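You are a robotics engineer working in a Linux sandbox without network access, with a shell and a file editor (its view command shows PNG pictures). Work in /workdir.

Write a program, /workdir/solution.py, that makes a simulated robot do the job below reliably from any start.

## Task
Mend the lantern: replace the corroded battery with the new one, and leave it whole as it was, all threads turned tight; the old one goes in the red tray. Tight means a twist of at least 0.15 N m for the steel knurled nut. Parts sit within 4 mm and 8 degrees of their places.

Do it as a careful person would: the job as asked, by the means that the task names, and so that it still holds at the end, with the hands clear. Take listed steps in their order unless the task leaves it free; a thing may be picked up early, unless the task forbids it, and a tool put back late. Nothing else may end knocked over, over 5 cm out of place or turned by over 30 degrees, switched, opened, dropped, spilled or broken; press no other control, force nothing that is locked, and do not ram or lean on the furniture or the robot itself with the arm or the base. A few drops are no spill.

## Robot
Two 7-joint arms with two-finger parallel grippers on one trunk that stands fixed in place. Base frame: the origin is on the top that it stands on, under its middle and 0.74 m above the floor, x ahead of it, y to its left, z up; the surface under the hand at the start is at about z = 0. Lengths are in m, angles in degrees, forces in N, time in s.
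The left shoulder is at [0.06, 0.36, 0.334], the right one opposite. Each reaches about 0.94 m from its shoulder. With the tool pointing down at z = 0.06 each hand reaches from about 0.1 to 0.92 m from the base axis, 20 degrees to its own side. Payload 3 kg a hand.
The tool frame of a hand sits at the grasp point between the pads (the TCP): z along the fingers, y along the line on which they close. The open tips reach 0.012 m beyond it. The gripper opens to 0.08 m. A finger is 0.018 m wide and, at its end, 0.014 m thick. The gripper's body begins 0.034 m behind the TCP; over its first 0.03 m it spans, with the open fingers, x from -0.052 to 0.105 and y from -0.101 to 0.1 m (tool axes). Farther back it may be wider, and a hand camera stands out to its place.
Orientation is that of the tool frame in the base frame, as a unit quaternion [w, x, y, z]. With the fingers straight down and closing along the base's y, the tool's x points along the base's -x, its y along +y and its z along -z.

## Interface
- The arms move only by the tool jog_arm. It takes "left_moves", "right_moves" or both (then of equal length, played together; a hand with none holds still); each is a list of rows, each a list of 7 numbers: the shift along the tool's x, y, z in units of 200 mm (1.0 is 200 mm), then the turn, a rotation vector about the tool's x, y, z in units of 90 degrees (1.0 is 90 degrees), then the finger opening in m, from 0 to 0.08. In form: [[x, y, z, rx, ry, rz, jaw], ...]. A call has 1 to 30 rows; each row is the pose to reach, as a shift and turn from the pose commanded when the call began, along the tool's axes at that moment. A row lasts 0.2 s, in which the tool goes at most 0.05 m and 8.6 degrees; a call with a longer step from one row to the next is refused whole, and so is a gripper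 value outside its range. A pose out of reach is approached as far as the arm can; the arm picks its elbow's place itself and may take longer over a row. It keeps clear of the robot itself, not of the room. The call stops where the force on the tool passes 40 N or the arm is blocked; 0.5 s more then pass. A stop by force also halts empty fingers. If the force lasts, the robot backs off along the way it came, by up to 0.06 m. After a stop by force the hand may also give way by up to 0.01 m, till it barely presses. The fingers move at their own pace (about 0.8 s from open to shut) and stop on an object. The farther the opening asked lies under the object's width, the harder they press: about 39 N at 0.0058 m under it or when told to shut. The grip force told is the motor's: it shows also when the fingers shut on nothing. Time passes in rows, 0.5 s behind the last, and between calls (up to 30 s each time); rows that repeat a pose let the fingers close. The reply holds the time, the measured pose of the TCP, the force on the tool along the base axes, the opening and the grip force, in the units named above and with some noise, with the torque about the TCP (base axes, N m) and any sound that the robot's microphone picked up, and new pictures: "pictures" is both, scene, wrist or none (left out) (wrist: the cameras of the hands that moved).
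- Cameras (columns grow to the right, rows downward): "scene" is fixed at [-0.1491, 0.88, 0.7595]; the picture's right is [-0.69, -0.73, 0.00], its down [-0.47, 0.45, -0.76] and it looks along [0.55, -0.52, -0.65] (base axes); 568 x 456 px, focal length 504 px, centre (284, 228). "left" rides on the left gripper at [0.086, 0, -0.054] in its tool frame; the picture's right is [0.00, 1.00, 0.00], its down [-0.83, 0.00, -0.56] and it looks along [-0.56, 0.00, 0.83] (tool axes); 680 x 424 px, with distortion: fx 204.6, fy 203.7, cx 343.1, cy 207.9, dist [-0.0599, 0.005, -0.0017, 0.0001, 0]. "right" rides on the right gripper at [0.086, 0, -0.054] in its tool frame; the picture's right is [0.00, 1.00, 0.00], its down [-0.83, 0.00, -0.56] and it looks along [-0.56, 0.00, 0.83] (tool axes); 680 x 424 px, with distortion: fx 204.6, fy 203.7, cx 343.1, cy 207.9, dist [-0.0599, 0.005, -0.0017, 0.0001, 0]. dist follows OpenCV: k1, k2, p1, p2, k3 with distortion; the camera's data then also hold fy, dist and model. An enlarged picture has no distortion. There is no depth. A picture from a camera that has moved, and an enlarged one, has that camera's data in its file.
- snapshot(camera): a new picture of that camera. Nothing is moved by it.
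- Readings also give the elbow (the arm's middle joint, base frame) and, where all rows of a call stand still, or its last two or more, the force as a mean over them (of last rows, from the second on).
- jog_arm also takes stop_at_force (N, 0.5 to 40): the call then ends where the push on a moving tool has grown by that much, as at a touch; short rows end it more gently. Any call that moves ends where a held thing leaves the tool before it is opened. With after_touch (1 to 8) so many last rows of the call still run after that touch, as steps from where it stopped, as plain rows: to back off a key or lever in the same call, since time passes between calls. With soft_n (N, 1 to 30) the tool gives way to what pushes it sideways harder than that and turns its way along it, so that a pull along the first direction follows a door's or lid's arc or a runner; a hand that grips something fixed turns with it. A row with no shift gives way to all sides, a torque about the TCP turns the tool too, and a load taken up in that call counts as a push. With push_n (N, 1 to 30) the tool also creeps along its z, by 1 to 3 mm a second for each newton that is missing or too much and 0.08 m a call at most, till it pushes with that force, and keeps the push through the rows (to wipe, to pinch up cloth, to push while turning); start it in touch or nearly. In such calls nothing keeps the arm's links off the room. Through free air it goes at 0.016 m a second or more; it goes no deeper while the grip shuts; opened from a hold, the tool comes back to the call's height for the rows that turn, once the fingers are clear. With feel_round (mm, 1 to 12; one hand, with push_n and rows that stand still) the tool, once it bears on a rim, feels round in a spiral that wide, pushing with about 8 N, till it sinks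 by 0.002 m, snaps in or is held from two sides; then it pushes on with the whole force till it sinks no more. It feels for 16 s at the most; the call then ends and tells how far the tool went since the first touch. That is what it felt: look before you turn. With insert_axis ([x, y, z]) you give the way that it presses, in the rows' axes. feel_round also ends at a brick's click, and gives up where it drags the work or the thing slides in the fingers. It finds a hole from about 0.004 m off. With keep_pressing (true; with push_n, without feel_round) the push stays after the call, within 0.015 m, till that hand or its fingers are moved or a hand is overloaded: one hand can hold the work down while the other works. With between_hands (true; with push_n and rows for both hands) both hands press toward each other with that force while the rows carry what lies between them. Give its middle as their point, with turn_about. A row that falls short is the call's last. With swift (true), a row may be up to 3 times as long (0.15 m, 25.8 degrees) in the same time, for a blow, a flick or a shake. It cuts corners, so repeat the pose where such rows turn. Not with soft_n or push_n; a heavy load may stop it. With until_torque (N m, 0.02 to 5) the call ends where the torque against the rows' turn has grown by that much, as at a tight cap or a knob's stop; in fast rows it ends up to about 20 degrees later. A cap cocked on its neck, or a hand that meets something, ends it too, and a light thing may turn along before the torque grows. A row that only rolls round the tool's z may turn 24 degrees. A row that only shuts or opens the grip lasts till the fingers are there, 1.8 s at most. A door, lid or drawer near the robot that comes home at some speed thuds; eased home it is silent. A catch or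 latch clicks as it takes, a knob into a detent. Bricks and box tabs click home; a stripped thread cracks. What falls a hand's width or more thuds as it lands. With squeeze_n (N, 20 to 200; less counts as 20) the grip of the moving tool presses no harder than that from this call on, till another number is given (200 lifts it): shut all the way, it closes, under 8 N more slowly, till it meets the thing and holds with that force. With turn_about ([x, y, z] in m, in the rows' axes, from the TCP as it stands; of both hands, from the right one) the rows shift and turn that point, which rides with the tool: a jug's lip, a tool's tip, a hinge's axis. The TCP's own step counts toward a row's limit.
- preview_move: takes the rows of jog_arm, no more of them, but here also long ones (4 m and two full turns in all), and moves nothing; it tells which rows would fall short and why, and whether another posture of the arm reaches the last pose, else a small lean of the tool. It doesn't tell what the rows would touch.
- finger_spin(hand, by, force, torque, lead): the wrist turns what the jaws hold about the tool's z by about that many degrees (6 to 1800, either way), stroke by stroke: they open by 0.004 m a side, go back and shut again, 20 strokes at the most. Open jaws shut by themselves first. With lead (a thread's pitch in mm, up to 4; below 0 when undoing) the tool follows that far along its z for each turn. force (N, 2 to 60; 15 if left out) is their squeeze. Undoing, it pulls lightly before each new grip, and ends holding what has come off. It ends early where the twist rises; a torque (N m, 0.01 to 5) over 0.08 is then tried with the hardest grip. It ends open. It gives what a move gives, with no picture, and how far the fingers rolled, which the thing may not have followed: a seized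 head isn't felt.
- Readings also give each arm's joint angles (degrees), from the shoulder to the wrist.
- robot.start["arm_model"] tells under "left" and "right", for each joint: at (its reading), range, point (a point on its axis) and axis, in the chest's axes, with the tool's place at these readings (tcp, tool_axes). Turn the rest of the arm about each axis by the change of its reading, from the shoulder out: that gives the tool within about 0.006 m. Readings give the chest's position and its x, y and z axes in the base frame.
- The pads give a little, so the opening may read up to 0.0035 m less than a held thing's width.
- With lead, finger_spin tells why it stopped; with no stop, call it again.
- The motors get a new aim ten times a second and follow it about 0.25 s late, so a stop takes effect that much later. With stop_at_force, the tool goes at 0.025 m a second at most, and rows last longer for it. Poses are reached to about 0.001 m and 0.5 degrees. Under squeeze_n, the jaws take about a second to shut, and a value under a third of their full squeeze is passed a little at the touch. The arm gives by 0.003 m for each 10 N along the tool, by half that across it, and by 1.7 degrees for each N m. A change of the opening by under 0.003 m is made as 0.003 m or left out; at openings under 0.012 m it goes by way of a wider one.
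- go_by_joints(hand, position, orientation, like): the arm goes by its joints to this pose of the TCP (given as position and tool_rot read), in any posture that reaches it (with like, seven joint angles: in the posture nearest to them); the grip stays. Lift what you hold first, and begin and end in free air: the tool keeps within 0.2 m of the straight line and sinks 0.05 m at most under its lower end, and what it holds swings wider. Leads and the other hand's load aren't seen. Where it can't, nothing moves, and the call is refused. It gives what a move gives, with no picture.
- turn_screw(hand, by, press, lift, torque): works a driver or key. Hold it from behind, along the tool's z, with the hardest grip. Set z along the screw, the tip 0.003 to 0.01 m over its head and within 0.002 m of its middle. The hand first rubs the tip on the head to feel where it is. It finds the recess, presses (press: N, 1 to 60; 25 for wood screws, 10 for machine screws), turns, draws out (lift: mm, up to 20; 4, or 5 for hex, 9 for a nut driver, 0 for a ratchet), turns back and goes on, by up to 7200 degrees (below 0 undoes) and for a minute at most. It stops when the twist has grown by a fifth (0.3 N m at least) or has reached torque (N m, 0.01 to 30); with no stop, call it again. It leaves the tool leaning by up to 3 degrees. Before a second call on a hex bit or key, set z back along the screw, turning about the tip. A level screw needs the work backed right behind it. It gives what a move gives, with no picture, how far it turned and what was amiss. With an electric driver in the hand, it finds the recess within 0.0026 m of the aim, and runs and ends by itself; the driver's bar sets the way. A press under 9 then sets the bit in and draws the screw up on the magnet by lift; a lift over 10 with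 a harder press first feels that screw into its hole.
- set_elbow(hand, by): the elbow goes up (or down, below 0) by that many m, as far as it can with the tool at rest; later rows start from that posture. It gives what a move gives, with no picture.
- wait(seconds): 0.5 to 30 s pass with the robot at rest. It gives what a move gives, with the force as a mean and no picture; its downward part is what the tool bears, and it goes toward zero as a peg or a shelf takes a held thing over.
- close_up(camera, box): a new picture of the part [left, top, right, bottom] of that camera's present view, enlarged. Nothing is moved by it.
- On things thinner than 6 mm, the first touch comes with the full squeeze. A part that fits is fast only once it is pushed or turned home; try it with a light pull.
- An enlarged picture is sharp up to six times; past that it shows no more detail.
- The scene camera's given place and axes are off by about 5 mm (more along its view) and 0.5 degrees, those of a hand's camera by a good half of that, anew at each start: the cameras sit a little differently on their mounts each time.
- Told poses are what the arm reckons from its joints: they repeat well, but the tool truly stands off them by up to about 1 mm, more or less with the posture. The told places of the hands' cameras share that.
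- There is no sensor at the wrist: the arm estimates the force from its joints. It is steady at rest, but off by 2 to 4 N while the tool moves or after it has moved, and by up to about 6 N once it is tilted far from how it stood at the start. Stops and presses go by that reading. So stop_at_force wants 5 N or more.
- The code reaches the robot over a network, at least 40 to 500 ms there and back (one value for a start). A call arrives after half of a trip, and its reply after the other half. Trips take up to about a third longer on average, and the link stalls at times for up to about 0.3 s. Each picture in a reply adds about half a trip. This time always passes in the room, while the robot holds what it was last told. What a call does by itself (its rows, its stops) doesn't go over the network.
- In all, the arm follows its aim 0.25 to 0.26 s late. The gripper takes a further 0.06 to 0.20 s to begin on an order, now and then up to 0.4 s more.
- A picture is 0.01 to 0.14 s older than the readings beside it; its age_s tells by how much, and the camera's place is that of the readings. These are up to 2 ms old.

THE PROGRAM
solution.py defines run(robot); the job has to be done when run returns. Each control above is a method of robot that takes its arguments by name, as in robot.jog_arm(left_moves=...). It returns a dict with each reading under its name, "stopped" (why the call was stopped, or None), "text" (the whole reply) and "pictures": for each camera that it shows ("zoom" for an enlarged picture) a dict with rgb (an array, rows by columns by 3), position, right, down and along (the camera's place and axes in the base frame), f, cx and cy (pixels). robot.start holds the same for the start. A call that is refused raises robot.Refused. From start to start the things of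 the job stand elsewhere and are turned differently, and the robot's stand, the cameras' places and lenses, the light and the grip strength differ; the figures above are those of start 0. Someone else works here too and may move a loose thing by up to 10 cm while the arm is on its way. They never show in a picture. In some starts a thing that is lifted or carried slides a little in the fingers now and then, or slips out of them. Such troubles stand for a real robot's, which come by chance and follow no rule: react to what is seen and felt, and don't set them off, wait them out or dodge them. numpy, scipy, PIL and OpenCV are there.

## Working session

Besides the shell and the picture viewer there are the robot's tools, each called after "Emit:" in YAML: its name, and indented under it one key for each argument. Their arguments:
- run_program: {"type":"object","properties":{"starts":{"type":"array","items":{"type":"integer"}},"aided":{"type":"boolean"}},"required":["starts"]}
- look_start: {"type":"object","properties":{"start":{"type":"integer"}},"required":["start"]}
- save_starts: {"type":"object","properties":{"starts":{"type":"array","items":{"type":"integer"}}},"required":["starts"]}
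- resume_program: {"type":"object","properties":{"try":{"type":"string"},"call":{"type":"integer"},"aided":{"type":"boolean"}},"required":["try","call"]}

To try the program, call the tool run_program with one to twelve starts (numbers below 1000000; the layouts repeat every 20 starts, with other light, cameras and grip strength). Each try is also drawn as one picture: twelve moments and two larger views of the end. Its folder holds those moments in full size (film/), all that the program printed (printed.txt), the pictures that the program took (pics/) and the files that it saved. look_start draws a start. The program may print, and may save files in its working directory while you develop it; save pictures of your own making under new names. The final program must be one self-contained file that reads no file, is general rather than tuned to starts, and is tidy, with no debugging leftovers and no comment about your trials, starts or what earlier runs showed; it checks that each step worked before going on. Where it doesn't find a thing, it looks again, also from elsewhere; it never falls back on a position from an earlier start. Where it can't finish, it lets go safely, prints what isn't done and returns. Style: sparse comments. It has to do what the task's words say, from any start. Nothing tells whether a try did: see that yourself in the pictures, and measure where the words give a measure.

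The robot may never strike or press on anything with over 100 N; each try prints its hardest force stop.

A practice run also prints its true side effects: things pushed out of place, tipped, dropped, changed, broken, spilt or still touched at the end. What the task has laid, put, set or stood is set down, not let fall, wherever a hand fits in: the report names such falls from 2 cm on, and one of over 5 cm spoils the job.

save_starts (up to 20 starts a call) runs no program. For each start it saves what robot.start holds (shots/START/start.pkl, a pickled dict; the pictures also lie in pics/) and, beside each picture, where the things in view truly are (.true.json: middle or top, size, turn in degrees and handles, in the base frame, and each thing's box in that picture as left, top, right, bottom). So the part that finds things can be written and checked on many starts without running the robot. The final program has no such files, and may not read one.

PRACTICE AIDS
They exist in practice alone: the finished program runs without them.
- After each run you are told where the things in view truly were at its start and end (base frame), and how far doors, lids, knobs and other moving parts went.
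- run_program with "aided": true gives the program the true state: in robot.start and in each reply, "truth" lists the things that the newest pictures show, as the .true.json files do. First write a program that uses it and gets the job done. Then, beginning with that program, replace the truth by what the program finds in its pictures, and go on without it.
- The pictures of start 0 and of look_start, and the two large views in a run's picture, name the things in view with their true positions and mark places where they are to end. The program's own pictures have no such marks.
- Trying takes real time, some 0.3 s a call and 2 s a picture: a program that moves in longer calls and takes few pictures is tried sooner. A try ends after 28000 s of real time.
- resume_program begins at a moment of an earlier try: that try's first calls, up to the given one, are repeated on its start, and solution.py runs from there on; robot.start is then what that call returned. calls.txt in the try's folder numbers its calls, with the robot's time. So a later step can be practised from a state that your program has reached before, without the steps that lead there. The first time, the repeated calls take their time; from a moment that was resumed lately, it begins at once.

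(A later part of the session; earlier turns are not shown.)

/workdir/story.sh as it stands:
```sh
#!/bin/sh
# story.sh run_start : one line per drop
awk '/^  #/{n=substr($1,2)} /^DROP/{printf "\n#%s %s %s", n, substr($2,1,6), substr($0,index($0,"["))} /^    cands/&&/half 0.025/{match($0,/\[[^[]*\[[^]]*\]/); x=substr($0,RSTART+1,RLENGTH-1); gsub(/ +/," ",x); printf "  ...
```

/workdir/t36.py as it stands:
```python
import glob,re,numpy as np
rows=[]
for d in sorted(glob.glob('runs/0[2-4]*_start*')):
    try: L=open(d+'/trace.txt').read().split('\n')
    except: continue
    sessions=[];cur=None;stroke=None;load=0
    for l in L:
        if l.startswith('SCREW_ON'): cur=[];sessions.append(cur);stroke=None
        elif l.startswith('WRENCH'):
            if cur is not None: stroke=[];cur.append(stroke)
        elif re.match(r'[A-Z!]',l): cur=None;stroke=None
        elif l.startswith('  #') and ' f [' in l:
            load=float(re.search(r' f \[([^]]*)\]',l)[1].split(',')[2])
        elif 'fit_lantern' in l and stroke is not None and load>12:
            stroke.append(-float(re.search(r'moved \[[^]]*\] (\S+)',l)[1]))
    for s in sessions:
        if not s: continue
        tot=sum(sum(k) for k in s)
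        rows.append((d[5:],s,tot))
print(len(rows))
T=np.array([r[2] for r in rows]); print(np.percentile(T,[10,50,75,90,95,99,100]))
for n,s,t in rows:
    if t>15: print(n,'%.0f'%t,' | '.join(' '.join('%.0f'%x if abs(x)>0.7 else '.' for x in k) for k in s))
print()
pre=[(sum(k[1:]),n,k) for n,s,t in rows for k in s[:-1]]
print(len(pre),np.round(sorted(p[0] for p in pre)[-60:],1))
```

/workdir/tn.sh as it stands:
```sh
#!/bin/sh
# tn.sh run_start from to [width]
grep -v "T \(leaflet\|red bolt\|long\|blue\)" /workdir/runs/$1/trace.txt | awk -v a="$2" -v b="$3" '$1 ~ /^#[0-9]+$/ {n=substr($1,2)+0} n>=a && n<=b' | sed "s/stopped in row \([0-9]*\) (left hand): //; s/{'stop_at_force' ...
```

Emit:
run_program:
  starts: [235,238,224,239,221,222,223,225,226,227,228,229]

```text
start 235: the program ran to its end; ended at 981 s after 467 calls; force stops 0; side effects: none; picture: runs/042_start235/film.png
truly, at the start (base frame, m): orange lantern middle [0.23, 0.386, 0.074], turned -63.0 degrees; new battery middle [0.21, 0.269, 0.053], turned -88.0 degrees; lantern hood middle [0.251, 0.396, 0.101], turned -63.0 degrees; lantern handle middle [0.251, 0.396, 0.147], turned -63.0 degrees; steel knurled nut middle [0.232, 0.434, 0.138], turned -63.0 degrees; steel knurled nut middle [0.27, 0.358, 0.138], turned -63.0 degrees; scrap tray top [0.302, 0.586, 0.004], turned -119.0 degrees; leaflet middle [0.582, -0.12, 0.133], turned -90.0 degrees; flat brown box left front ear middle [0.078, 0.821, 0.002], turned to -0.0 degrees (shut 90.0, open 0.0); flat brown box inner wall middle [0.183, 0.77, 0.002], turned to 0.0 degrees (shut 90.0, open 0.0); flat brown box wall top middle [0.183, 0.796, 0.002], turned to -0.0 degrees (shut 90.0, open 0.0); flat brown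 box front wall middle [0.183, 0.823, 0.002], turned to -0.0 degrees (shut 90.0, open 0.0); flat brown box left side middle [0.078, 0.918, 0.002], turned to -0.0 degrees (shut 90.0, open 0.0); long valve cover middle [0.398, 0.03, 0.007], turned -90.0 degrees; flat brown box middle [0.183, 0.918, 0.002], turned 0.0 degrees; flat brown box right front ear middle [0.288, 0.821, 0.002], turned to -0.0 degrees (shut 90.0, open 0.0)
truly, at the end (base frame, m): orange lantern middle [0.231, 0.387, 0.074], turned -63.0 degrees; new battery middle [0.25, 0.398, 0.058], turned -63.0 degrees; lantern hood middle [0.251, 0.397, 0.101], turned -63.0 degrees; lantern handle middle [0.251, 0.397, 0.147], turned -63.0 degrees; steel knurled nut middle [0.231, 0.436, 0.138], turned 153.0 degrees; steel knurled nut middle [0.271, 0.36, 0.138], turned 139.0 degrees; corroded battery middle [0.303, 0.583, 0.057], turned -74.0 degrees; red tray middle [0.302, 0.586, 0.015], turned -119.0 degrees; red bolt carton middle [0.408, 0.284, 0.01], turned -98.0 degrees; plate pack middle [0.371, -0.416, 0.06], turned -90.0 degrees; plate pack middle [0.371, -0.478, 0.06], turned -90.0 degrees; plate pack middle [0.265, -0.416, 0.06], turned -90.0 degrees; plate pack middle [0.265, -0.478, 0.06], turned -90.0 degrees; leaflet middle [0.593, 0.418, 0.133], turned -88.0 degrees; drying board middle [0.318, -0.478, 0.01], turned -90.0 degrees
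truly, parts that move: flat brown box left front ear turns from 90 (shut) to 0 (open) degrees: -0 at the start, -0 to -0 on the way, -0 at the end; flat brown box inner wall turns from 90 (shut) to 0 (open) degrees: 0 at the start, 0 to 0 on the way, 0 at the end; flat brown box wall top turns from 90 (shut) to 0 (open) degrees: -0 at the start, -0 to -0 on the way, -0 at the end; flat brown box front wall turns from 90 (shut) to 0 (open) degrees: -0 at the start, -0 to -0 on the way, -0 at the end; flat brown box left side turns from 90 (shut) to 0 (open) degrees: -0 at the start, -0 to -0 on the way, -0 at the end; flat brown box right front ear turns from 90 (shut) to 0 (open) degrees: -0 at the start, -0 to -0 on the way, -0 at the end; flat brown box back wall turns from 90 (shut) to 0 (open) degrees: -0 at the start, -0 to -0 on the way, -0 at the end; flat brown box left back ear turns from 90 (shut) to 0 (open) degrees: 0 at the start, 0 to 0 on the way, 0 at the end
t=980 calls=467

start 238: the program ran to its end; ended at 1043 s after 506 calls; force stops 0; side effects: none; picture: runs/042_start238/film.png
truly, at the start (base frame, m): orange lantern middle [0.247, 0.354, 0.074], turned -71.0 degrees; new battery middle [0.276, 0.231, 0.053], turned -122.0 degrees; lantern hood middle [0.268, 0.362, 0.101], turned -71.0 degrees; lantern handle middle [0.268, 0.362, 0.147], turned -71.0 degrees; steel knurled nut middle [0.254, 0.402, 0.138], turned -71.0 degrees; steel knurled nut middle [0.282, 0.321, 0.138], turned -71.0 degrees; scrap tray top [0.302, 0.507, 0.004], turned -89.0 degrees; leaflet middle [0.582, -0.12, 0.133], turned -90.0 degrees; long valve cover middle [0.398, 0.03, 0.007], turned -90.0 degrees; leaflet middle [0.604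, 0.447, 0.133], turned -92.0 degrees; red tray middle [0.302, 0.507, 0.015], turned -89.0 degrees; red bolt carton middle [0.408, 0.284, 0.01], turned -98.0 degrees; rubber valve cap middle [0.283, 0.048, 0.006], turned -90.0 degrees; rubber valve cap middle [0.283, 0.094, 0.006], turned -90.0 degrees; refilled battery middle [0.298, -0.12, 0.058], turned -90.0 degrees; rubber valve cap middle [0.283, 0.002, 0.006], turned -90.0 degrees
truly, at the end (base frame, m): orange lantern middle [0.247, 0.355, 0.074], turned -72.0 degrees; new battery middle [0.269, 0.362, 0.058], turned -72.0 degrees; lantern hood middle [0.269, 0.362, 0.101], turned -71.0 degrees; lantern handle middle [0.269, 0.362, 0.147], turned -71.0 degrees; steel knurled nut middle [0.255, 0.403, 0.138], turned 134.0 degrees; steel knurled nut middle [0.282, 0.321, 0.138], turned 130.0 degrees; corroded battery middle [0.322, 0.525, 0.057], turned -91.0 degrees; scrap tray top [0.302, 0.507, 0.004], turned -89.0 degrees; red tray middle [0.302, 0.507, 0.015], turned -89.0 degrees; red bolt carton middle [0.408, 0.284, 0.01], turned -98.0 degrees; plate pack middle [0.371, -0.416, 0.06], turned -90.0 degrees; plate pack middle [0.371, -0.478, 0.06], turned -90.0 degrees; plate pack middle [0.265, -0.416, 0.06], turned -90.0 degrees; plate pack middle [0.265, -0.478, 0.06], turned -90.0 degrees; leaflet middle [0.604, 0.447, 0.133], turned -92.0 degrees; drying board middle [0.318, -0.478, 0.01], turned -90.0 degrees
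truly, parts that move: flat brown box inner wall turns from 90 (shut) to 0 (open) degrees: 0 at the start, 0 to 0 on the way, 0 at the end; flat brown box right front ear turns from 90 (shut) to 0 (open) degrees: -0 at the start, -0 to -0 on the way, -0 at the end; flat brown box wall top turns from 90 (shut) to 0 (open) degrees: -0 at the start, -0 to -0 on the way, -0 at the end; flat brown box front wall turns from 90 (shut) to 0 (open) degrees: -0 at the start, -0 to -0 on the way, -0 at the end
!! #481 no grip on the lantern is in reach
t=1043 calls=506

start 224: the program ran to its end; ended at 1154 s after 469 calls; force stops 0; side effects: none; picture: runs/042_start224/film.png
truly, at the start (base frame, m): orange lantern middle [0.288, 0.418, 0.074], turned -99.0 degrees; new battery middle [0.325, 0.298, 0.053], turned -60.0 degrees; lantern hood middle [0.311, 0.415, 0.101], turned -99.0 degrees; lantern handle middle [0.311, 0.415, 0.147], turned -99.0 degrees; steel knurled nut middle [0.317, 0.457, 0.138], turned -99.0 degrees; steel knurled nut middle [0.305, 0.372, 0.138], turned -99.0 degrees; scrap tray top [0.338, 0.589, 0.004], turned -122.0 degrees; leaflet middle [0.582, -0.12, 0.133], turned -90.0 degrees; long valve cover middle [0.398, 0.03, 0.007], turned -90.0 degrees; leaflet middle [0.613, 0.321, 0.133], turned -89.0 degrees; red tray middle [0.338, 0.589, 0.015], turned -122.0 degrees; red bolt carton middle [0.408, 0.284, 0.01], turned -98.0 degrees; rubber valve cap middle [0.283, 0.048, 0.006], turned -90.0 degrees; rubber valve cap middle [0.283, 0.094, 0.006], turned -90.0 degrees; rubber valve cap middle [0.283, 0.002, 0.006], turned -90.0 degrees; refilled battery middle [0.298, -0.12, 0.058], turned -90.0 degrees
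truly, at the end (base frame, m): orange lantern middle [0.289, 0.42, 0.074], turned -98.0 degrees; new battery middle [0.311, 0.416, 0.058], turned -99.0 degrees; lantern hood middle [0.311, 0.416, 0.101], turned -98.0 degrees; lantern handle middle [0.311, 0.416, 0.147], turned -99.0 degrees; steel knurled nut middle [0.317, 0.459, 0.138], turned 104.0 degrees; steel knurled nut middle [0.305, 0.374, 0.138], turned -49.0 degrees; corroded battery middle [0.339, 0.586, 0.057], turned -90.0 degrees; scrap tray top [0.338, 0.589, 0.004], turned -122.0 degrees; red bolt carton middle [0.408, 0.284, 0.01], turned -98.0 degrees; red tray middle [0.338, 0.589, 0.015], turned -122.0 degrees; plate pack middle [0.371, -0.416, 0.06], turned -90.0 degrees; leaflet middle [0.613, 0.321, 0.133], turned -89.0 degrees; plate pack middle [0.371, -0.478, 0.06], turned -90.0 degrees; plate pack middle [0.265, -0.416, 0.06], turned -90.0 degrees; plate pack middle [0.265, -0.478, 0.06], turned -90.0 degrees; drying board middle [0.318, -0.478, 0.01], turned -90.0 degrees
truly, parts that move: flat brown box inner wall turns from 90 (shut) to 0 (open) degrees: 0 at the start, 0 to 0 on the way, 0 at the end; flat brown box right front ear turns from 90 (shut) to 0 (open) degrees: -0 at the start, -0 to -0 on the way, -0 at the end; flat brown box wall top turns from 90 (shut) to 0 (open) degrees: -0 at the start, -0 to -0 on the way, -0 at the end; flat brown box right side turns from 90 (shut) to 0 (open) degrees: -0 at the start, -0 to -0 on the way, -0 at the end; flat brown box front wall turns from 90 (shut) to 0 (open) degrees: -0 at the start, -0 to -0 on the way, -0 at the end; flat brown box left front ear turns from 90 (shut) to 0 (open) degrees: -0 at the start, -0 to -0 on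 the way, -0 at the end
t=1154 calls=469

start 239: the program ran to its end; ended at 1093 s after 460 calls; force stops 0; side effects: none; picture: runs/042_start239/film.png
truly, at the start (base frame, m): orange lantern middle [0.235, 0.379, 0.074], turned -84.0 degrees; new battery middle [0.209, 0.224, 0.053], turned -120.0 degrees; lantern hood middle [0.258, 0.381, 0.101], turned -84.0 degrees; lantern handle middle [0.258, 0.381, 0.147], turned -84.0 degrees; steel knurled nut middle [0.253, 0.424, 0.138], turned -84.0 degrees; steel knurled nut middle [0.263, 0.339, 0.138], turned -84.0 degrees; scrap tray top [0.272, 0.555, 0.004], turned -92.0 degrees; leaflet middle [0.582, -0.12, 0.133], turned -90.0 degrees; leaflet middle [0.57, 0.365, 0.133], turned -85.0 degrees; red bolt carton middle [0.408, 0.284, 0.01], turned -98.0 degrees; red tray middle [0.272, 0.555, 0.015], turned -92.0 degrees; long valve cover middle [0.398, 0.03, 0.007], turned -90.0 degrees; rubber valve cap middle [0.283, 0.094, 0.006], turned -90.0 degrees; rubber valve cap middle [0.283, 0.048, 0.006], turned -90.0 degrees; rubber valve cap middle [0.283, 0.002, 0.006], turned -90.0 degrees; refilled battery middle [0.298, -0.12, 0.058], turned -90.0 degrees
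truly, at the end (base frame, m): orange lantern middle [0.237, 0.379, 0.074], turned -83.0 degrees; new battery middle [0.259, 0.382, 0.058], turned -84.0 degrees; lantern hood middle [0.259, 0.382, 0.101], turned -84.0 degrees; lantern handle middle [0.259, 0.382, 0.147], turned -84.0 degrees; steel knurled nut middle [0.254, 0.425, 0.138], turned 112.0 degrees; steel knurled nut middle [0.264, 0.339, 0.138], turned 120.0 degrees; corroded battery middle [0.295, 0.573, 0.057], turned -60.0 degrees; scrap tray top [0.272, 0.555, 0.004], turned -92.0 degrees; red bolt carton middle [0.408, 0.284, 0.01], turned -98.0 degrees; red tray middle [0.272, 0.555, 0.015], turned -92.0 degrees; leaflet middle [0.57, 0.365, 0.133], turned -85.0 degrees; plate pack middle [0.371, -0.416, 0.06], turned -90.0 degrees; plate pack middle [0.371, -0.478, 0.06], turned -90.0 degrees; plate pack middle [0.265, -0.416, 0.06], turned -90.0 degrees; plate pack middle [0.265, -0.478, 0.06], turned -90.0 degrees; drying board middle [0.318, -0.478, 0.01], turned -90.0 degrees
truly, parts that move: flat brown box right front ear turns from 90 (shut) to 0 (open) degrees: -0 at the start, -0 to -0 on the way, -0 at the end; flat brown box inner wall turns from 90 (shut) to 0 (open) degrees: 0 at the start, 0 to 0 on the way, 0 at the end; flat brown box wall top turns from 90 (shut) to 0 (open) degrees: -0 at the start, -0 to -0 on the way, -0 at the end; flat brown box front wall turns from 90 (shut) to 0 (open) degrees: -0 at the start, -0 to -0 on the way, -0 at the end; flat brown box right side turns from 90 (shut) to 0 (open) degrees: -0 at the start, -0 to -0 on the way, -0 at the end; flat brown box right back ear turns from 90 (shut) to 0 (open) degrees: 0 at the start, 0 to 0 on the way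, 0 at the end
t=1093 calls=460

start 221: the program ran to its end; ended at 998 s after 482 calls; force stops 0; side effects: none; picture: runs/042_start221/film.png
truly, at the start (base frame, m): orange lantern middle [0.231, 0.401, 0.074], turned -83.0 degrees; new battery middle [0.337, 0.326, 0.053], turned -90.0 degrees; lantern hood middle [0.254, 0.403, 0.101], turned -83.0 degrees; lantern handle middle [0.254, 0.403, 0.147], turned -83.0 degrees; steel knurled nut middle [0.248, 0.446, 0.138], turned -83.0 degrees; steel knurled nut middle [0.259, 0.361, 0.138], turned -83.0 degrees; scrap tray top [0.235, 0.641, 0.004], turned -67.0 degrees; leaflet middle [0.607, 0.409, 0.133], turned -94.0 degrees; leaflet middle [0.582, -0.12, 0.133], turned -90.0 degrees; red bolt carton middle [0.408, 0.284, 0.01], turned -98.0 degrees; long valve cover middle [0.398, 0.03, 0.007], turned -90.0 degrees; red tray middle [0.235, 0.641, 0.015], turned -67.0 degrees; refilled battery middle [0.298, -0.12, 0.058], turned -90.0 degrees; rubber valve cap middle [0.283, 0.048, 0.006], turned -90.0 degrees; rubber valve cap middle [0.283, 0.094, 0.006], turned -90.0 degrees; rubber valve cap middle [0.283, 0.002, 0.006], turned -90.0 degrees
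truly, at the end (base frame, m): orange lantern middle [0.23, 0.402, 0.074], turned -83.0 degrees; new battery middle [0.254, 0.404, 0.058], turned -83.0 degrees; contact bridge middle [0.253, 0.405, 0.111], turned -83.0 degrees; lantern hood middle [0.253, 0.404, 0.101], turned -83.0 degrees; lantern handle middle [0.253, 0.404, 0.147], turned -83.0 degrees; steel knurled nut middle [0.248, 0.447, 0.138], turned 122.0 degrees; steel knurled nut middle [0.259, 0.362, 0.138], turned -111.0 degrees; corroded battery middle [0.236, 0.641, 0.057], turned -75.0 degrees; red bolt carton middle [0.408, 0.284, 0.01], turned -98.0 degrees; plate pack middle [0.371, -0.416, 0.06], turned -90.0 degrees; plate pack middle [0.371, -0.478, 0.06], turned -90.0 degrees; plate pack middle [0.265, -0.416, 0.06], turned -90.0 degrees; plate pack middle [0.265, -0.478, 0.06], turned -90.0 degrees; red tray middle [0.235, 0.641, 0.015], turned -67.0 degrees; leaflet middle [0.607, 0.409, 0.133], turned -94.0 degrees; drying board middle [0.318, -0.478, 0.01], turned -90.0 degrees
truly, parts that move: flat brown box inner wall turns from 90 (shut) to 0 (open) degrees: 0 at the start, 0 to 0 on the way, 0 at the end; flat brown box right front ear turns from 90 (shut) to 0 (open) degrees: -0 at the start, -0 to -0 on the way, -0 at the end; flat brown box wall top turns from 90 (shut) to 0 (open) degrees: -0 at the start, -0 to -0 on the way, -0 at the end; flat brown box front wall turns from 90 (shut) to 0 (open) degrees: -0 at the start, -0 to -0 on the way, -0 at the end; flat brown box right side turns from 90 (shut) to 0 (open) degrees: -0 at the start, -0 to -0 on the way, -0 at the end; flat brown box left front ear turns from 90 (shut) to 0 (open) degrees: -0 at the start, -0 to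 -0 on the way, -0 at the end
t=998 calls=482

start 222: the program ran to its end; ended at 1238 s after 536 calls; force stops 0; side effects: none; picture: runs/042_start222/film.png
truly, at the start (base frame, m): orange lantern middle [0.247, 0.388, 0.074], turned -49.0 degrees; new battery middle [0.257, 0.217, 0.053], turned -125.0 degrees; lantern hood middle [0.264, 0.403, 0.101], turned -49.0 degrees; lantern handle middle [0.264, 0.403, 0.147], turned -49.0 degrees; steel knurled nut middle [0.236, 0.436, 0.138], turned -49.0 degrees; steel knurled nut middle [0.293, 0.371, 0.138], turned -49.0 degrees; scrap tray top [0.225, 0.575, 0.004], turned -121.0 degrees; leaflet middle [0.582, -0.12, 0.133], turned -90.0 degrees; leaflet middle [0.581, 0.401, 0.133], turned -100.0 degrees; long valve cover middle [0.398, 0.03, 0.007], turned -90.0 degrees; red bolt carton middle [0.408, 0.284, 0.01], turned -98.0 degrees; refilled battery middle [0.298, -0.12, 0.058], turned -90.0 degrees; red tray middle [0.225, 0.575, 0.015], turned -121.0 degrees; rubber valve cap middle [0.283, 0.002, 0.006], turned -90.0 degrees; rubber valve cap middle [0.283, 0.048, 0.006], turned -90.0 degrees
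truly, at the end (base frame, m): orange lantern middle [0.246, 0.39, 0.074], turned -49.0 degrees; new battery middle [0.263, 0.405, 0.058], turned -50.0 degrees; contact bridge middle [0.264, 0.405, 0.111], turned -49.0 degrees; lantern hood middle [0.264, 0.405, 0.101], turned -49.0 degrees; lantern handle middle [0.264, 0.404, 0.147], turned -49.0 degrees; steel knurled nut middle [0.236, 0.437, 0.138], turned 30.0 degrees; steel knurled nut middle [0.292, 0.372, 0.138], turned -166.0 degrees; corroded battery middle [0.236, 0.588, 0.057], turned -60.0 degrees; red tray middle [0.225, 0.575, 0.015], turned -121.0 degrees; red bolt carton middle [0.408, 0.284, 0.01], turned -98.0 degrees; plate pack middle [0.371, -0.416, 0.06], turned -90.0 degrees; plate pack middle [0.371, -0.478, 0.06], turned -90.0 degrees; leaflet middle [0.581, 0.401, 0.133], turned -100.0 degrees; plate pack middle [0.265, -0.416, 0.06], turned -90.0 degrees; plate pack middle [0.265, -0.478, 0.06], turned -90.0 degrees; drying board middle [0.318, -0.478, 0.01], turned -90.0 degrees
truly, parts that move: flat brown box inner wall turns from 90 (shut) to 0 (open) degrees: 0 at the start, 0 to 0 on the way, 0 at the end; flat brown box right front ear turns from 90 (shut) to 0 (open) degrees: -0 at the start, -0 to -0 on the way, -0 at the end; flat brown box wall top turns from 90 (shut) to 0 (open) degrees: -0 at the start, -0 to -0 on the way, -0 at the end; flat brown box front wall turns from 90 (shut) to 0 (open) degrees: -0 at the start, -0 to -0 on the way, -0 at the end; flat brown box right side turns from 90 (shut) to 0 (open) degrees: -0 at the start, -0 to -0 on the way, -0 at the end; flat brown box left front ear turns from 90 (shut) to 0 (open) degrees: -0 at the start, -0 to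 -0 on the way, -0 at the end
!! #311 no grip on the nut
!! #317 the nut is not where it was
!! #439 the arm fell short
t=1238 calls=536

start 223: the program ran to its end; ended at 1117 s after 498 calls; force stops 0; side effects: none; picture: runs/042_start223/film.png
truly, at the start (base frame, m): orange lantern middle [0.268, 0.379, 0.074], turned -82.0 degrees; new battery middle [0.321, 0.265, 0.053], turned -101.0 degrees; lantern hood middle [0.29, 0.383, 0.101], turned -82.0 degrees; lantern handle middle [0.29, 0.382, 0.147], turned -82.0 degrees; steel knurled nut middle [0.284, 0.425, 0.138], turned -82.0 degrees; steel knurled nut middle [0.297, 0.34, 0.138], turned -82.0 degrees; scrap tray top [0.209, 0.582, 0.004], turned -97.0 degrees; leaflet middle [0.55, 0.368, 0.133], turned -92.0 degrees; leaflet middle [0.582, -0.12, 0.133], turned -90.0 degrees; red bolt carton middle [0.408, 0.284, 0.01], turned -98.0 degrees; red tray middle [0.209, 0.582, 0.015], turned -97.0 degrees; long valve cover middle [0.398, 0.03, 0.007], turned -90.0 degrees
truly, at the end (base frame, m): orange lantern middle [0.268, 0.381, 0.074], turned -82.0 degrees; new battery middle [0.291, 0.384, 0.058], turned -82.0 degrees; lantern hood middle [0.291, 0.383, 0.101], turned -82.0 degrees; lantern handle middle [0.291, 0.384, 0.147], turned -81.0 degrees; steel knurled nut middle [0.284, 0.427, 0.138], turned 121.0 degrees; steel knurled nut middle [0.297, 0.342, 0.138], turned 119.0 degrees; corroded battery middle [0.224, 0.597, 0.057], turned -77.0 degrees; scrap tray top [0.209, 0.582, 0.004], turned -97.0 degrees; leaflet middle [0.55, 0.368, 0.133], turned -92.0 degrees; red bolt carton middle [0.408, 0.284, 0.01], turned -98.0 degrees; plate pack middle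 [0.371, -0.416, 0.06], turned -90.0 degrees; plate pack middle [0.371, -0.478, 0.06], turned -90.0 degrees; plate pack middle [0.265, -0.416, 0.06], turned -90.0 degrees; plate pack middle [0.265, -0.478, 0.06], turned -90.0 degrees; red tray middle [0.209, 0.582, 0.015], turned -97.0 degrees; drying board middle [0.318, -0.478, 0.01], turned -90.0 degrees
truly, parts that move: flat brown box inner wall turns from 90 (shut) to 0 (open) degrees: 0 at the start, 0 to 0 on the way, 0 at the end; flat brown box right front ear turns from 90 (shut) to 0 (open) degrees: -0 at the start, -0 to -0 on the way, -0 at the end; flat brown box wall top turns from 90 (shut) to 0 (open) degrees: -0 at the start, -0 to -0 on the way, -0 at the end; flat brown box front wall turns from 90 (shut) to 0 (open) degrees: -0 at the start, -0 to -0 on the way, -0 at the end; flat brown box right side turns from 90 (shut) to 0 (open) degrees: -0 at the start, -0 to -0 on the way, -0 at the end
t=1117 calls=498

start 225: the program ran to its end; ended at 1124 s after 522 calls; force stops 0; side effects: none; picture: runs/042_start225/film.png
truly, at the start (base frame, m): orange lantern middle [0.239, 0.361, 0.074], turned -105.0 degrees; new battery middle [0.211, 0.244, 0.053], turned -85.0 degrees; lantern hood middle [0.261, 0.354, 0.101], turned -105.0 degrees; lantern handle middle [0.261, 0.354, 0.147], turned -105.0 degrees; steel knurled nut middle [0.273, 0.396, 0.138], turned -105.0 degrees; steel knurled nut middle [0.25, 0.313, 0.138], turned -105.0 degrees; scrap tray top [0.202, 0.636, 0.004], turned -86.0 degrees; leaflet middle [0.582, -0.12, 0.133], turned -90.0 degrees; long valve cover middle [0.398, 0.03, 0.007], turned -90.0 degrees; red bolt carton middle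 [0.408, 0.284, 0.01], turned -98.0 degrees; leaflet middle [0.576, 0.425, 0.133], turned -81.0 degrees; rubber valve cap middle [0.283, 0.094, 0.006], turned -90.0 degrees; rubber valve cap middle [0.283, 0.048, 0.006], turned -90.0 degrees; rubber valve cap middle [0.283, 0.002, 0.006], turned -90.0 degrees; red tray middle [0.202, 0.636, 0.015], turned -86.0 degrees; refilled battery middle [0.298, -0.12, 0.058], turned -90.0 degrees
truly, at the end (base frame, m): orange lantern middle [0.24, 0.362, 0.074], turned -106.0 degrees; new battery middle [0.262, 0.356, 0.058], turned -106.0 degrees; lantern hood middle [0.262, 0.356, 0.101], turned -106.0 degrees; lantern handle middle [0.261, 0.356, 0.147], turned -106.0 degrees; steel knurled nut middle [0.274, 0.397, 0.138], turned 96.0 degrees; steel knurled nut middle [0.25, 0.315, 0.138], turned 79.0 degrees; corroded battery middle [0.204, 0.644, 0.057], turned -75.0 degrees; scrap tray top [0.202, 0.636, 0.004], turned -86.0 degrees; red bolt carton middle [0.408, 0.284, 0.01], turned -98.0 degrees; plate pack middle [0.371, -0.416, 0.06], turned -90.0 degrees; plate pack middle [0.371, -0.478, 0.06], turned -90.0 degrees; leaflet middle [0.576, 0.425, 0.133], turned -81.0 degrees; plate pack middle [0.265, -0.416, 0.06], turned -90.0 degrees; plate pack middle [0.265, -0.478, 0.06], turned -90.0 degrees; rubber valve cap middle [0.283, 0.094, 0.006], turned -90.0 degrees; rubber valve cap middle [0.233, 0.094, 0.006], turned -90.0 degrees
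truly, parts that move: flat brown box inner wall turns from 90 (shut) to 0 (open) degrees: 0 at the start, 0 to 0 on the way, 0 at the end; flat brown box right front ear turns from 90 (shut) to 0 (open) degrees: -0 at the start, -0 to -0 on the way, -0 at the end; flat brown box wall top turns from 90 (shut) to 0 (open) degrees: -0 at the start, -0 to -0 on the way, -0 at the end; flat brown box front wall turns from 90 (shut) to 0 (open) degrees: -0 at the start, -0 to -0 on the way, -0 at the end; flat brown box right side turns from 90 (shut) to 0 (open) degrees: -0 at the start, -0 to -0 on the way, -0 at the end; flat brown box left front ear turns from 90 (shut) to 0 (open) degrees: -0 at the start, -0 to -0 on the way, -0 at the end
!! #311 no grip on the nut
!! #317 the nut is not where it was
t=1124 calls=522

start 226: the program ran to its end; ended at 1061 s after 501 calls; force stops 0; side effects: none; picture: runs/042_start226/film.png
truly, at the start (base frame, m): orange lantern middle [0.271, 0.425, 0.074], turned -78.0 degrees; new battery middle [0.308, 0.284, 0.053], turned -105.0 degrees; lantern hood middle [0.294, 0.43, 0.101], turned -78.0 degrees; lantern handle middle [0.294, 0.43, 0.147], turned -78.0 degrees; steel knurled nut middle [0.284, 0.472, 0.138], turned -78.0 degrees; steel knurled nut middle [0.303, 0.388, 0.138], turned -78.0 degrees; scrap tray top [0.227, 0.601, 0.004], turned -122.0 degrees; leaflet middle [0.582, -0.12, 0.133], turned -90.0 degrees; leaflet middle [0.584, 0.364, 0.133], turned -80.0 degrees; red bolt carton middle [0.408, 0.284, 0.01], turned -98.0 degrees; long valve cover middle [0.398, 0.03, 0.007], turned -90.0 degrees; red tray middle [0.227, 0.601, 0.015], turned -122.0 degrees
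truly, at the end (base frame, m): orange lantern middle [0.272, 0.427, 0.074], turned -78.0 degrees; new battery middle [0.294, 0.431, 0.058], turned -78.0 degrees; lantern hood middle [0.294, 0.432, 0.101], turned -78.0 degrees; lantern handle middle [0.294, 0.431, 0.147], turned -77.0 degrees; steel knurled nut middle [0.285, 0.474, 0.138], turned 153.0 degrees; steel knurled nut middle [0.303, 0.39, 0.138], turned -65.0 degrees; corroded battery middle [0.239, 0.615, 0.057], turned -75.0 degrees; scrap tray top [0.227, 0.601, 0.004], turned -122.0 degrees; leaflet middle [0.584, 0.364, 0.133], turned -80.0 degrees; red bolt carton middle [0.408, 0.284, 0.01], turned -98.0 degrees; plate pack middle [0.371, -0.416, 0.06], turned -90.0 degrees; red tray middle [0.227, 0.601, 0.015], turned -122.0 degrees; plate pack middle [0.371, -0.478, 0.06], turned -90.0 degrees; plate pack middle [0.265, -0.416, 0.06], turned -90.0 degrees; plate pack middle [0.265, -0.478, 0.06], turned -90.0 degrees; drying board middle [0.318, -0.478, 0.01], turned -90.0 degrees
truly, parts that move: flat brown box inner wall turns from 90 (shut) to 0 (open) degrees: 0 at the start, 0 to 0 on the way, 0 at the end; flat brown box right front ear turns from 90 (shut) to 0 (open) degrees: -0 at the start, -0 to -0 on the way, -0 at the end; flat brown box wall top turns from 90 (shut) to 0 (open) degrees: -0 at the start, -0 to -0 on the way, -0 at the end; flat brown box front wall turns from 90 (shut) to 0 (open) degrees: -0 at the start, -0 to -0 on the way, -0 at the end; flat brown box right side turns from 90 (shut) to 0 (open) degrees: -0 at the start, -0 to -0 on the way, -0 at the end
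t=1061 calls=501

start 227: the program ran to its end; ended at 1098 s after 523 calls; force stops 0; side effects: none; picture: runs/042_start227/film.png
truly, at the start (base frame, m): orange lantern middle [0.265, 0.409, 0.074], turned -105.0 degrees; new battery middle [0.215, 0.207, 0.053], turned -133.0 degrees; lantern hood middle [0.287, 0.403, 0.101], turned -105.0 degrees; lantern handle middle [0.287, 0.403, 0.147], turned -105.0 degrees; steel knurled nut middle [0.298, 0.445, 0.138], turned -105.0 degrees; steel knurled nut middle [0.277, 0.362, 0.138], turned -105.0 degrees; scrap tray top [0.333, 0.61, 0.004], turned -111.0 degrees; leaflet middle [0.604, 0.444, 0.133], turned -83.0 degrees; leaflet middle [0.582, -0.12, 0.133], turned -90.0 degrees; red tray middle [0.333, 0.61, 0.015], turned -111.0 degrees; long valve cover middle [0.398, 0.03, 0.007], turned -90.0 degrees; red bolt carton middle [0.408, 0.284, 0.01], turned -98.0 degrees; refilled battery middle [0.298, -0.12, 0.058], turned -90.0 degrees; rubber valve cap middle [0.283, 0.002, 0.006], turned -90.0 degrees; rubber valve cap middle [0.283, 0.048, 0.006], turned -90.0 degrees
truly, at the end (base frame, m): orange lantern middle [0.267, 0.41, 0.074], turned -105.0 degrees; new battery middle [0.29, 0.404, 0.058], turned -105.0 degrees; contact bridge middle [0.29, 0.404, 0.111], turned -105.0 degrees; lantern hood middle [0.289, 0.404, 0.101], turned -104.0 degrees; lantern handle middle [0.289, 0.404, 0.147], turned -105.0 degrees; steel knurled nut middle [0.301, 0.446, 0.138], turned 80.0 degrees; steel knurled nut middle [0.279, 0.362, 0.138], turned 77.0 degrees; corroded battery middle [0.333, 0.61, 0.057], turned -90.0 degrees; red bolt carton middle [0.408, 0.284, 0.01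], turned -98.0 degrees; plate pack middle [0.371, -0.416, 0.06], turned -90.0 degrees; plate pack middle [0.371, -0.478, 0.06], turned -90.0 degrees; leaflet middle [0.604, 0.444, 0.133], turned -83.0 degrees; plate pack middle [0.265, -0.416, 0.06], turned -90.0 degrees; red tray middle [0.333, 0.61, 0.015], turned -111.0 degrees; plate pack middle [0.265, -0.478, 0.06], turned -90.0 degrees; drying board middle [0.318, -0.478, 0.01], turned -90.0 degrees
truly, parts that move: flat brown box inner wall turns from 90 (shut) to 0 (open) degrees: 0 at the start, 0 to 0 on the way, 0 at the end; flat brown box right front ear turns from 90 (shut) to 0 (open) degrees: -0 at the start, -0 to -0 on the way, -0 at the end; flat brown box wall top turns from 90 (shut) to 0 (open) degrees: -0 at the start, -0 to -0 on the way, -0 at the end; flat brown box front wall turns from 90 (shut) to 0 (open) degrees: -0 at the start, -0 to -0 on the way, -0 at the end; flat brown box left front ear turns from 90 (shut) to 0 (open) degrees: -0 at the start, -0 to -0 on the way, -0 at the end; flat brown box right side turns from 90 (shut) to 0 (open) degrees: -0 at the start, -0 to -0 on the way, -0 at the end
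!! #313 the nut is not where it was
t=1098 calls=523

start 228: the program ran to its end; ended at 1040 s after 493 calls; force stops 0; side effects: none; picture: runs/042_start228/film.png
truly, at the start (base frame, m): orange lantern middle [0.296, 0.421, 0.074], turned -79.0 degrees; new battery middle [0.202, 0.277, 0.053], turned -124.0 degrees; lantern hood middle [0.319, 0.425, 0.101], turned -79.0 degrees; lantern handle middle [0.319, 0.425, 0.147], turned -79.0 degrees; steel knurled nut middle [0.311, 0.468, 0.138], turned -79.0 degrees; steel knurled nut middle [0.327, 0.383, 0.138], turned -79.0 degrees; scrap tray top [0.208, 0.607, 0.004], turned -90.0 degrees; leaflet middle [0.608, 0.339, 0.133], turned -84.0 degrees; leaflet middle [0.582, -0.12, 0.133], turned -90.0 degrees; long valve cover middle [0.398, 0.03, 0.007], turned -90.0 degrees; red bolt carton middle [0.408, 0.284, 0.01], turned -98.0 degrees; rubber valve cap middle [0.283, 0.094, 0.006], turned -90.0 degrees; rubber valve cap middle [0.283, 0.048, 0.006], turned -90.0 degrees; rubber valve cap middle [0.283, 0.002, 0.006], turned -90.0 degrees; refilled battery middle [0.298, -0.12, 0.058], turned -90.0 degrees; rubber valve cap middle [0.233, 0.094, 0.006], turned -90.0 degrees
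truly, at the end (base frame, m): orange lantern middle [0.296, 0.422, 0.074], turned -79.0 degrees; new battery middle [0.319, 0.427, 0.058], turned -79.0 degrees; contact bridge middle [0.319, 0.428, 0.111], turned -79.0 degrees; lantern hood middle [0.319, 0.427, 0.101], turned -79.0 degrees; lantern handle middle [0.319, 0.427, 0.147], turned -79.0 degrees; steel knurled nut middle [0.31, 0.469, 0.138], turned 125.0 degrees; steel knurled nut middle [0.327, 0.385, 0.138], turned -87.0 degrees; corroded battery middle [0.218, 0.624, 0.057], turned -77.0 degrees; scrap tray top [0.208, 0.607, 0.004], turned -90.0 degrees; red bolt carton middle [0.408, 0.284, 0.01], turned -98.0 degrees; leaflet middle [0.608, 0.339, 0.133], turned -84.0 degrees; plate pack middle [0.371, -0.416, 0.06], turned -90.0 degrees; plate pack middle [0.371, -0.478, 0.06], turned -90.0 degrees; plate pack middle [0.265, -0.416, 0.06], turned -90.0 degrees; plate pack middle [0.265, -0.478, 0.06], turned -90.0 degrees; red tray middle [0.208, 0.607, 0.015], turned -90.0 degrees
truly, parts that move: flat brown box inner wall turns from 90 (shut) to 0 (open) degrees: 0 at the start, 0 to 0 on the way, 0 at the end; flat brown box right front ear turns from 90 (shut) to 0 (open) degrees: -0 at the start, -0 to -0 on the way, -0 at the end; flat brown box wall top turns from 90 (shut) to 0 (open) degrees: -0 at the start, -0 to -0 on the way, -0 at the end; flat brown box front wall turns from 90 (shut) to 0 (open) degrees: -0 at the start, -0 to -0 on the way, -0 at the end; flat brown box right side turns from 90 (shut) to 0 (open) degrees: -0 at the start, -0 to -0 on the way, -0 at the end
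t=1040 calls=493

start 229: the program ran to its end; ended at 1194 s after 538 calls; force stops 0; side effects: none; picture: runs/042_start229/film.png
truly, at the start (base frame, m): orange lantern middle [0.265, 0.378, 0.074], turned -107.0 degrees; new battery middle [0.175, 0.246, 0.053], turned -67.0 degrees; lantern hood middle [0.287, 0.371, 0.101], turned -107.0 degrees; lantern handle middle [0.287, 0.371, 0.147], turned -107.0 degrees; steel knurled nut middle [0.3, 0.412, 0.138], turned -107.0 degrees; steel knurled nut middle [0.275, 0.33, 0.138], turned -107.0 degrees; scrap tray top [0.207, 0.583, 0.004], turned -84.0 degrees; leaflet middle [0.582, -0.12, 0.133], turned -90.0 degrees; leaflet middle [0.606, 0.428, 0.133], turned -93.0 degrees; long valve cover middle [0.398, 0.03, 0.007], turned -90.0 degrees; refilled battery middle [0.298, -0.12, 0.058], turned -90.0 degrees; rubber valve cap middle [0.283, 0.002, 0.006], turned -90.0 degrees; rubber valve cap middle [0.283, 0.048, 0.006], turned -90.0 degrees; rubber valve cap middle [0.283, 0.094, 0.006], turned -90.0 degrees; rubber valve cap middle [0.233, 0.002, 0.006], turned -90.0 degrees; rubber valve cap middle [0.233, 0.048, 0.006], turned -90.0 degrees
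truly, at the end (base frame, m): orange lantern middle [0.266, 0.379, 0.074], turned -106.0 degrees; new battery middle [0.288, 0.373, 0.058], turned -106.0 degrees; contact bridge middle [0.289, 0.373, 0.111], turned -107.0 degrees; lantern hood middle [0.288, 0.372, 0.101], turned -107.0 degrees; lantern handle middle [0.288, 0.372, 0.147], turned -107.0 degrees; steel knurled nut middle [0.3, 0.414, 0.138], turned 76.0 degrees; steel knurled nut middle [0.276, 0.331, 0.138], turned 13.0 degrees; corroded battery middle [0.223, 0.606, 0.057], turned -104.0 degrees; scrap tray top [0.207, 0.583, 0.004], turned -84.0 degrees; red bolt carton middle [0.408, 0.284, 0.01], turned -98.0 degrees; plate pack middle [0.371, -0.416, 0.06], turned -90.0 degrees; plate pack middle [0.371, -0.478, 0.06], turned -90.0 degrees; leaflet middle [0.606, 0.428, 0.133], turned -93.0 degrees; plate pack middle [0.265, -0.416, 0.06], turned -90.0 degrees; plate pack middle [0.265, -0.478, 0.06], turned -90.0 degrees; red tray middle [0.207, 0.583, 0.015], turned -84.0 degrees
truly, parts that move: flat brown box inner wall turns from 90 (shut) to 0 (open) degrees: 0 at the start, 0 to 0 on the way, 0 at the end; flat brown box right front ear turns from 90 (shut) to 0 (open) degrees: -0 at the start, -0 to -0 on the way, -0 at the end; flat brown box wall top turns from 90 (shut) to 0 (open) degrees: -0 at the start, -0 to -0 on the way, -0 at the end; flat brown box right side turns from 90 (shut) to 0 (open) degrees: -0 at the start, -0 to -0 on the way, -0 at the end
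!! #249 stopped in row 23 (left hand): the held thing left the tool;
t=1194 calls=538
```

```bash
cd /workdir; ./tn.sh 042_start222 430 452 200; for s in 222 225 227 229; do ./story.sh 042_start$s; done; sed -i "s/runs\/0\[2-4\]\*_start\*/runs\/042_start*/; s/if t>15: //" t36.py; python3 t36.py
```

```text
  #430 t1023 jog2  [0.397, 0.3804, 0.146] yaw -67.2 tilt 0.2 f [0.3, -2.7, -0.8] w 0.0286 q [-74 -59  83]  
  #431 t1024 jog2  [0.3979, 0.3826, 0.1467] yaw -80.3 tilt 0.2 f [-0.4, -2.0, -0.9] w 0.0286 q [-74 -57  83]  
  #432 t1025 jog2  [0.3979, 0.3825, 0.1467] yaw -80.2 tilt 0.2 f [-0.3, -2.1, -0.8] w 0.0286 q [-74 -57  83]  
  #433 t1026 jog3  [0.397, 0.3829, 0.2072] yaw -80.2 tilt 0.2 f [-1.0, -1.4, -1.3] w 0.0286 q [-69 -61  70]  
  #434 close_up [155, 41, 487, 248]
    fit LIDDED fit_lantern [ 0.3893  0.4243 -0.    ] yaw -81.2 tilt 0.0 moved [-0.8 -0.8  0. ] -1.2 share 0.63 
    fit NUT see [0.3954 0.382  0.131 ] yaw -76.4 tilt 0.0 moved [-0.5  0.2  0. ] 4.7 share 0.72 
REFIT nut t1026
PICK_UP nut t1026
SET_RIGHT nut t1026
    grip plain [ 0.  0. 16.] w 0.0215 lean 0 effort 0.00 0.2s
LIFT nut t1026
  #435 t1030 jog8  [0.3702, 0.6305, 0.1876] yaw -126.1 tilt 0.3 f [-0.9, -1.9, 0.0] w 0.0286 q [-112  -29   75]  
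  #436 t1036 jog3 sf15 [0.3705, 0.6302, 0.0766] yaw -126.0 tilt 0.4 f [-0.3, -2.8, -0.4] w 0.0286 q [-154  -24  122]  
  #437 close_up [278, 169, 414, 254]
    fit NUT see [0.3706 0.6304 0.    ] yaw -121.5 tilt 0.0 moved [-0.1  0.   0. ] 4.7 share 0.91 
  #438 t1037 jog1  [0.37, 0.6303, 0.0611] yaw -121.6 tilt 0.3 f [-0.7, -1.2, 0.1] w 0.0286 q [-158  -26  127]  
  #439 t1040 jog12 sf7 [0.3713, 0.6297, 0.0256] yaw -121.2 tilt 0.4 f [-0.2, -1.4, -0.4] w 0.0286 q [-164  -33  135]  left hand out of reach, approached as far as the arm can: row 11 (row 11: joint 1,
!! Trouble the arm fell short
RECOVER t1040
FREE_HAND t1040
  #440 t1041 jog1  [0.3713, 0.6297, 0.0256] yaw -121.2 tilt 0.4 f [-0.1, -1.3, -0.4] w 0.0286 q [-164  -33  135]  
  #441 t1042 jog2  [0.3713, 0.6297, 0.0256] yaw -121.2 tilt 0.4 f [-0.1, -1.4, -0.4] w 0.0367 q [-164  -33  135]  
  #442 t1044 jog5  [0.3713, 0.6296, 0.0654] yaw -121.2 tilt 0.4 f [-1.7, -1.7, 0.4] w 0.0367 q [-152  -29  122]  
REFIT nut t1044
PICK_UP nut t1044
SET_RIGHT nut t1044
    grip plain [ 0.  0. 16.] w 0.0215 lean 0 effort 0.00 0.1s
LIFT nut t1044
  #443 t1048 jog14  [0.3719, 0.6304, 0.0957] yaw -21.4 tilt 0.3 f [-0.6, -1.7, -0.3] w 0.0286 q [-135  -41  104]  
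  #444 t1050 jog1 sf15 [0.3703, 0.6304, 0.0763] yaw -21.6 tilt 0.3 f [-0.9, -0.9, 0.3] w 0.0286 q [-139  -42  109]  
  #445 close_up [277, 170, 413, 255]
    fit NUT see [0.3711 0.6306 0.    ] yaw -16.5 tilt 0.0 moved [0.5 0.2 0. ] 5.0 share 0.89 
  #446 t1051 jog1  [0.3713, 0.6307, 0.061] yaw -16.7 tilt 0.3 f [0.1, -1.7, -0.8] w 0.0286 q [-142  -44  113]  
  #447 t1054 jog12 sf7 [0.3709, 0.6304, 0.0156] yaw -16.8 tilt 0.3 f [-1.7, -2.1, 0.6] w 0.0286 q [-149  -48  122]  
  #448 t1056 jog2  [0.3708, 0.6303, 0.0157] yaw -16.8 tilt 0.3 f [-1.4, -1.8, 0.5] w 0.0205 q [-148  -49  122]  
  #449 close_up [279, 239, 416, 325]
    fit NUT sight [ 0.3716  0.6302 -0.0002] yaw -16.8 tilt 0.1 moved [ 0.5  0.1 -0.1] 0.0 share 0.96 
  #450 t1058 jog4  [0.3713, 0.6307, 0.0355] yaw -16.8 tilt 0.3 f [-1.0, -2.2, -1.5] w 0.0205 q [-146  -46  118]  
PUT_ON nut t1058
  #451 t1062 jog14  [0.3833, 0.467, 0.2015] yaw -80.9 tilt 0.3 f [-1.2, -2.4, -0.8] w 0.0205 q [-77 -47  65]  
  #452 t1063 jog1 sf15 [0.3833, 0.4669, 0.1999] yaw -80.8 tilt 0.2 f [-2.0, -1.2, -0.3] w 0.0205 q [-77 -47  65]  
 ML G {0.58 0.88 r0 [349 220 52]} !311(no grip on the nut) !317(the nut is not where it was) {0.73 0.83 r0 [412 558 7]} G {0.74 0.84 r0 [451 629 7]} !439(the arm fell short)
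 ML G {0.59 0.92 r0 [430 191 52]} !311(no grip on the nut) !317(the nut is not where it was) {0.78 0.88 r0 [424 670 7]}
 ML G {0.47 0.78 r0 [399 721 52]} !313(the nut is not where it was) {0.53 0.62 r0 [363 199 7]}
 ML G {0.47 0.73 r0 [460 641 52]} !249(stopped in row 23 (left hand): the) studs0.31 {0.45 0.77 r0 [363 433 73]} studs0.90 G {0.66 0.76 r0 [349 631 7]}
24
[ 8.48  13.95  15.9   18.03  21.32  21.877 21.9  ]
042_start221 14 . . . . . . . . . | . . 3 2 8
042_start221 16 . . . . . . . . . | 2 2 . . 5 8
042_start222 13 . . . . . . . . 1 | 1 . 1 2 9
042_start222 10 . . . . . . . . . | 2 2 6
042_start223 11 . . . . . . . 4 8
042_start223 15 . . . . . . . . . | 2 2 . . 2 8
042_start224 11 . . . . . . . 3 8
042_start224 16 . . . . . . . . . | 2 2 4 . . 8
042_start225 15 . . . . . . . . . | . . 2 4 . . 2 7
042_start225 16 . . . . . . . . . | . 3 3 . 2 7
042_start226 22 . . . . . . . . . | . . 4 . . 5 4 8
042_start226 22 . . . . . . . . . | 2 2 2 . 3 5 8
042_start227 10 . . . . . . . . . | . . . . 2 . 2 6
042_start227 15 . . . . . . . . . | 3 1 . 2 . . 3 6
042_start228 12 . . . . . . . . . | . . 3 . 2 8
042_start228 17 . . . . . . . . . | 1 2 . . 4 9
042_start229 10 . . . . . . . . . | . 4 . . 6
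042_start229 15 . . | . . . . . . . . . | 3 3 . 2 6
042_start235 8 1 . . . . . . . 7
042_start235 19 . . . . . . . . . | 2 3 1 4 8
042_start238 11 . . . . . . . . . | . . . 4 3 6
042_start238 8 . . . . . | . . . . . . 2 5
042_start239 6 . . . . . . . 6
042_start239 9 . . . 1 . 8

20 [-0.8 -0.7 -0.7 -0.5 -0.4 -0.1  0.   0.2  0.3  0.3  0.4  0.5  0.5  0.5
  0.6  0.8  1.1  1.1  1.3  1.3]
```

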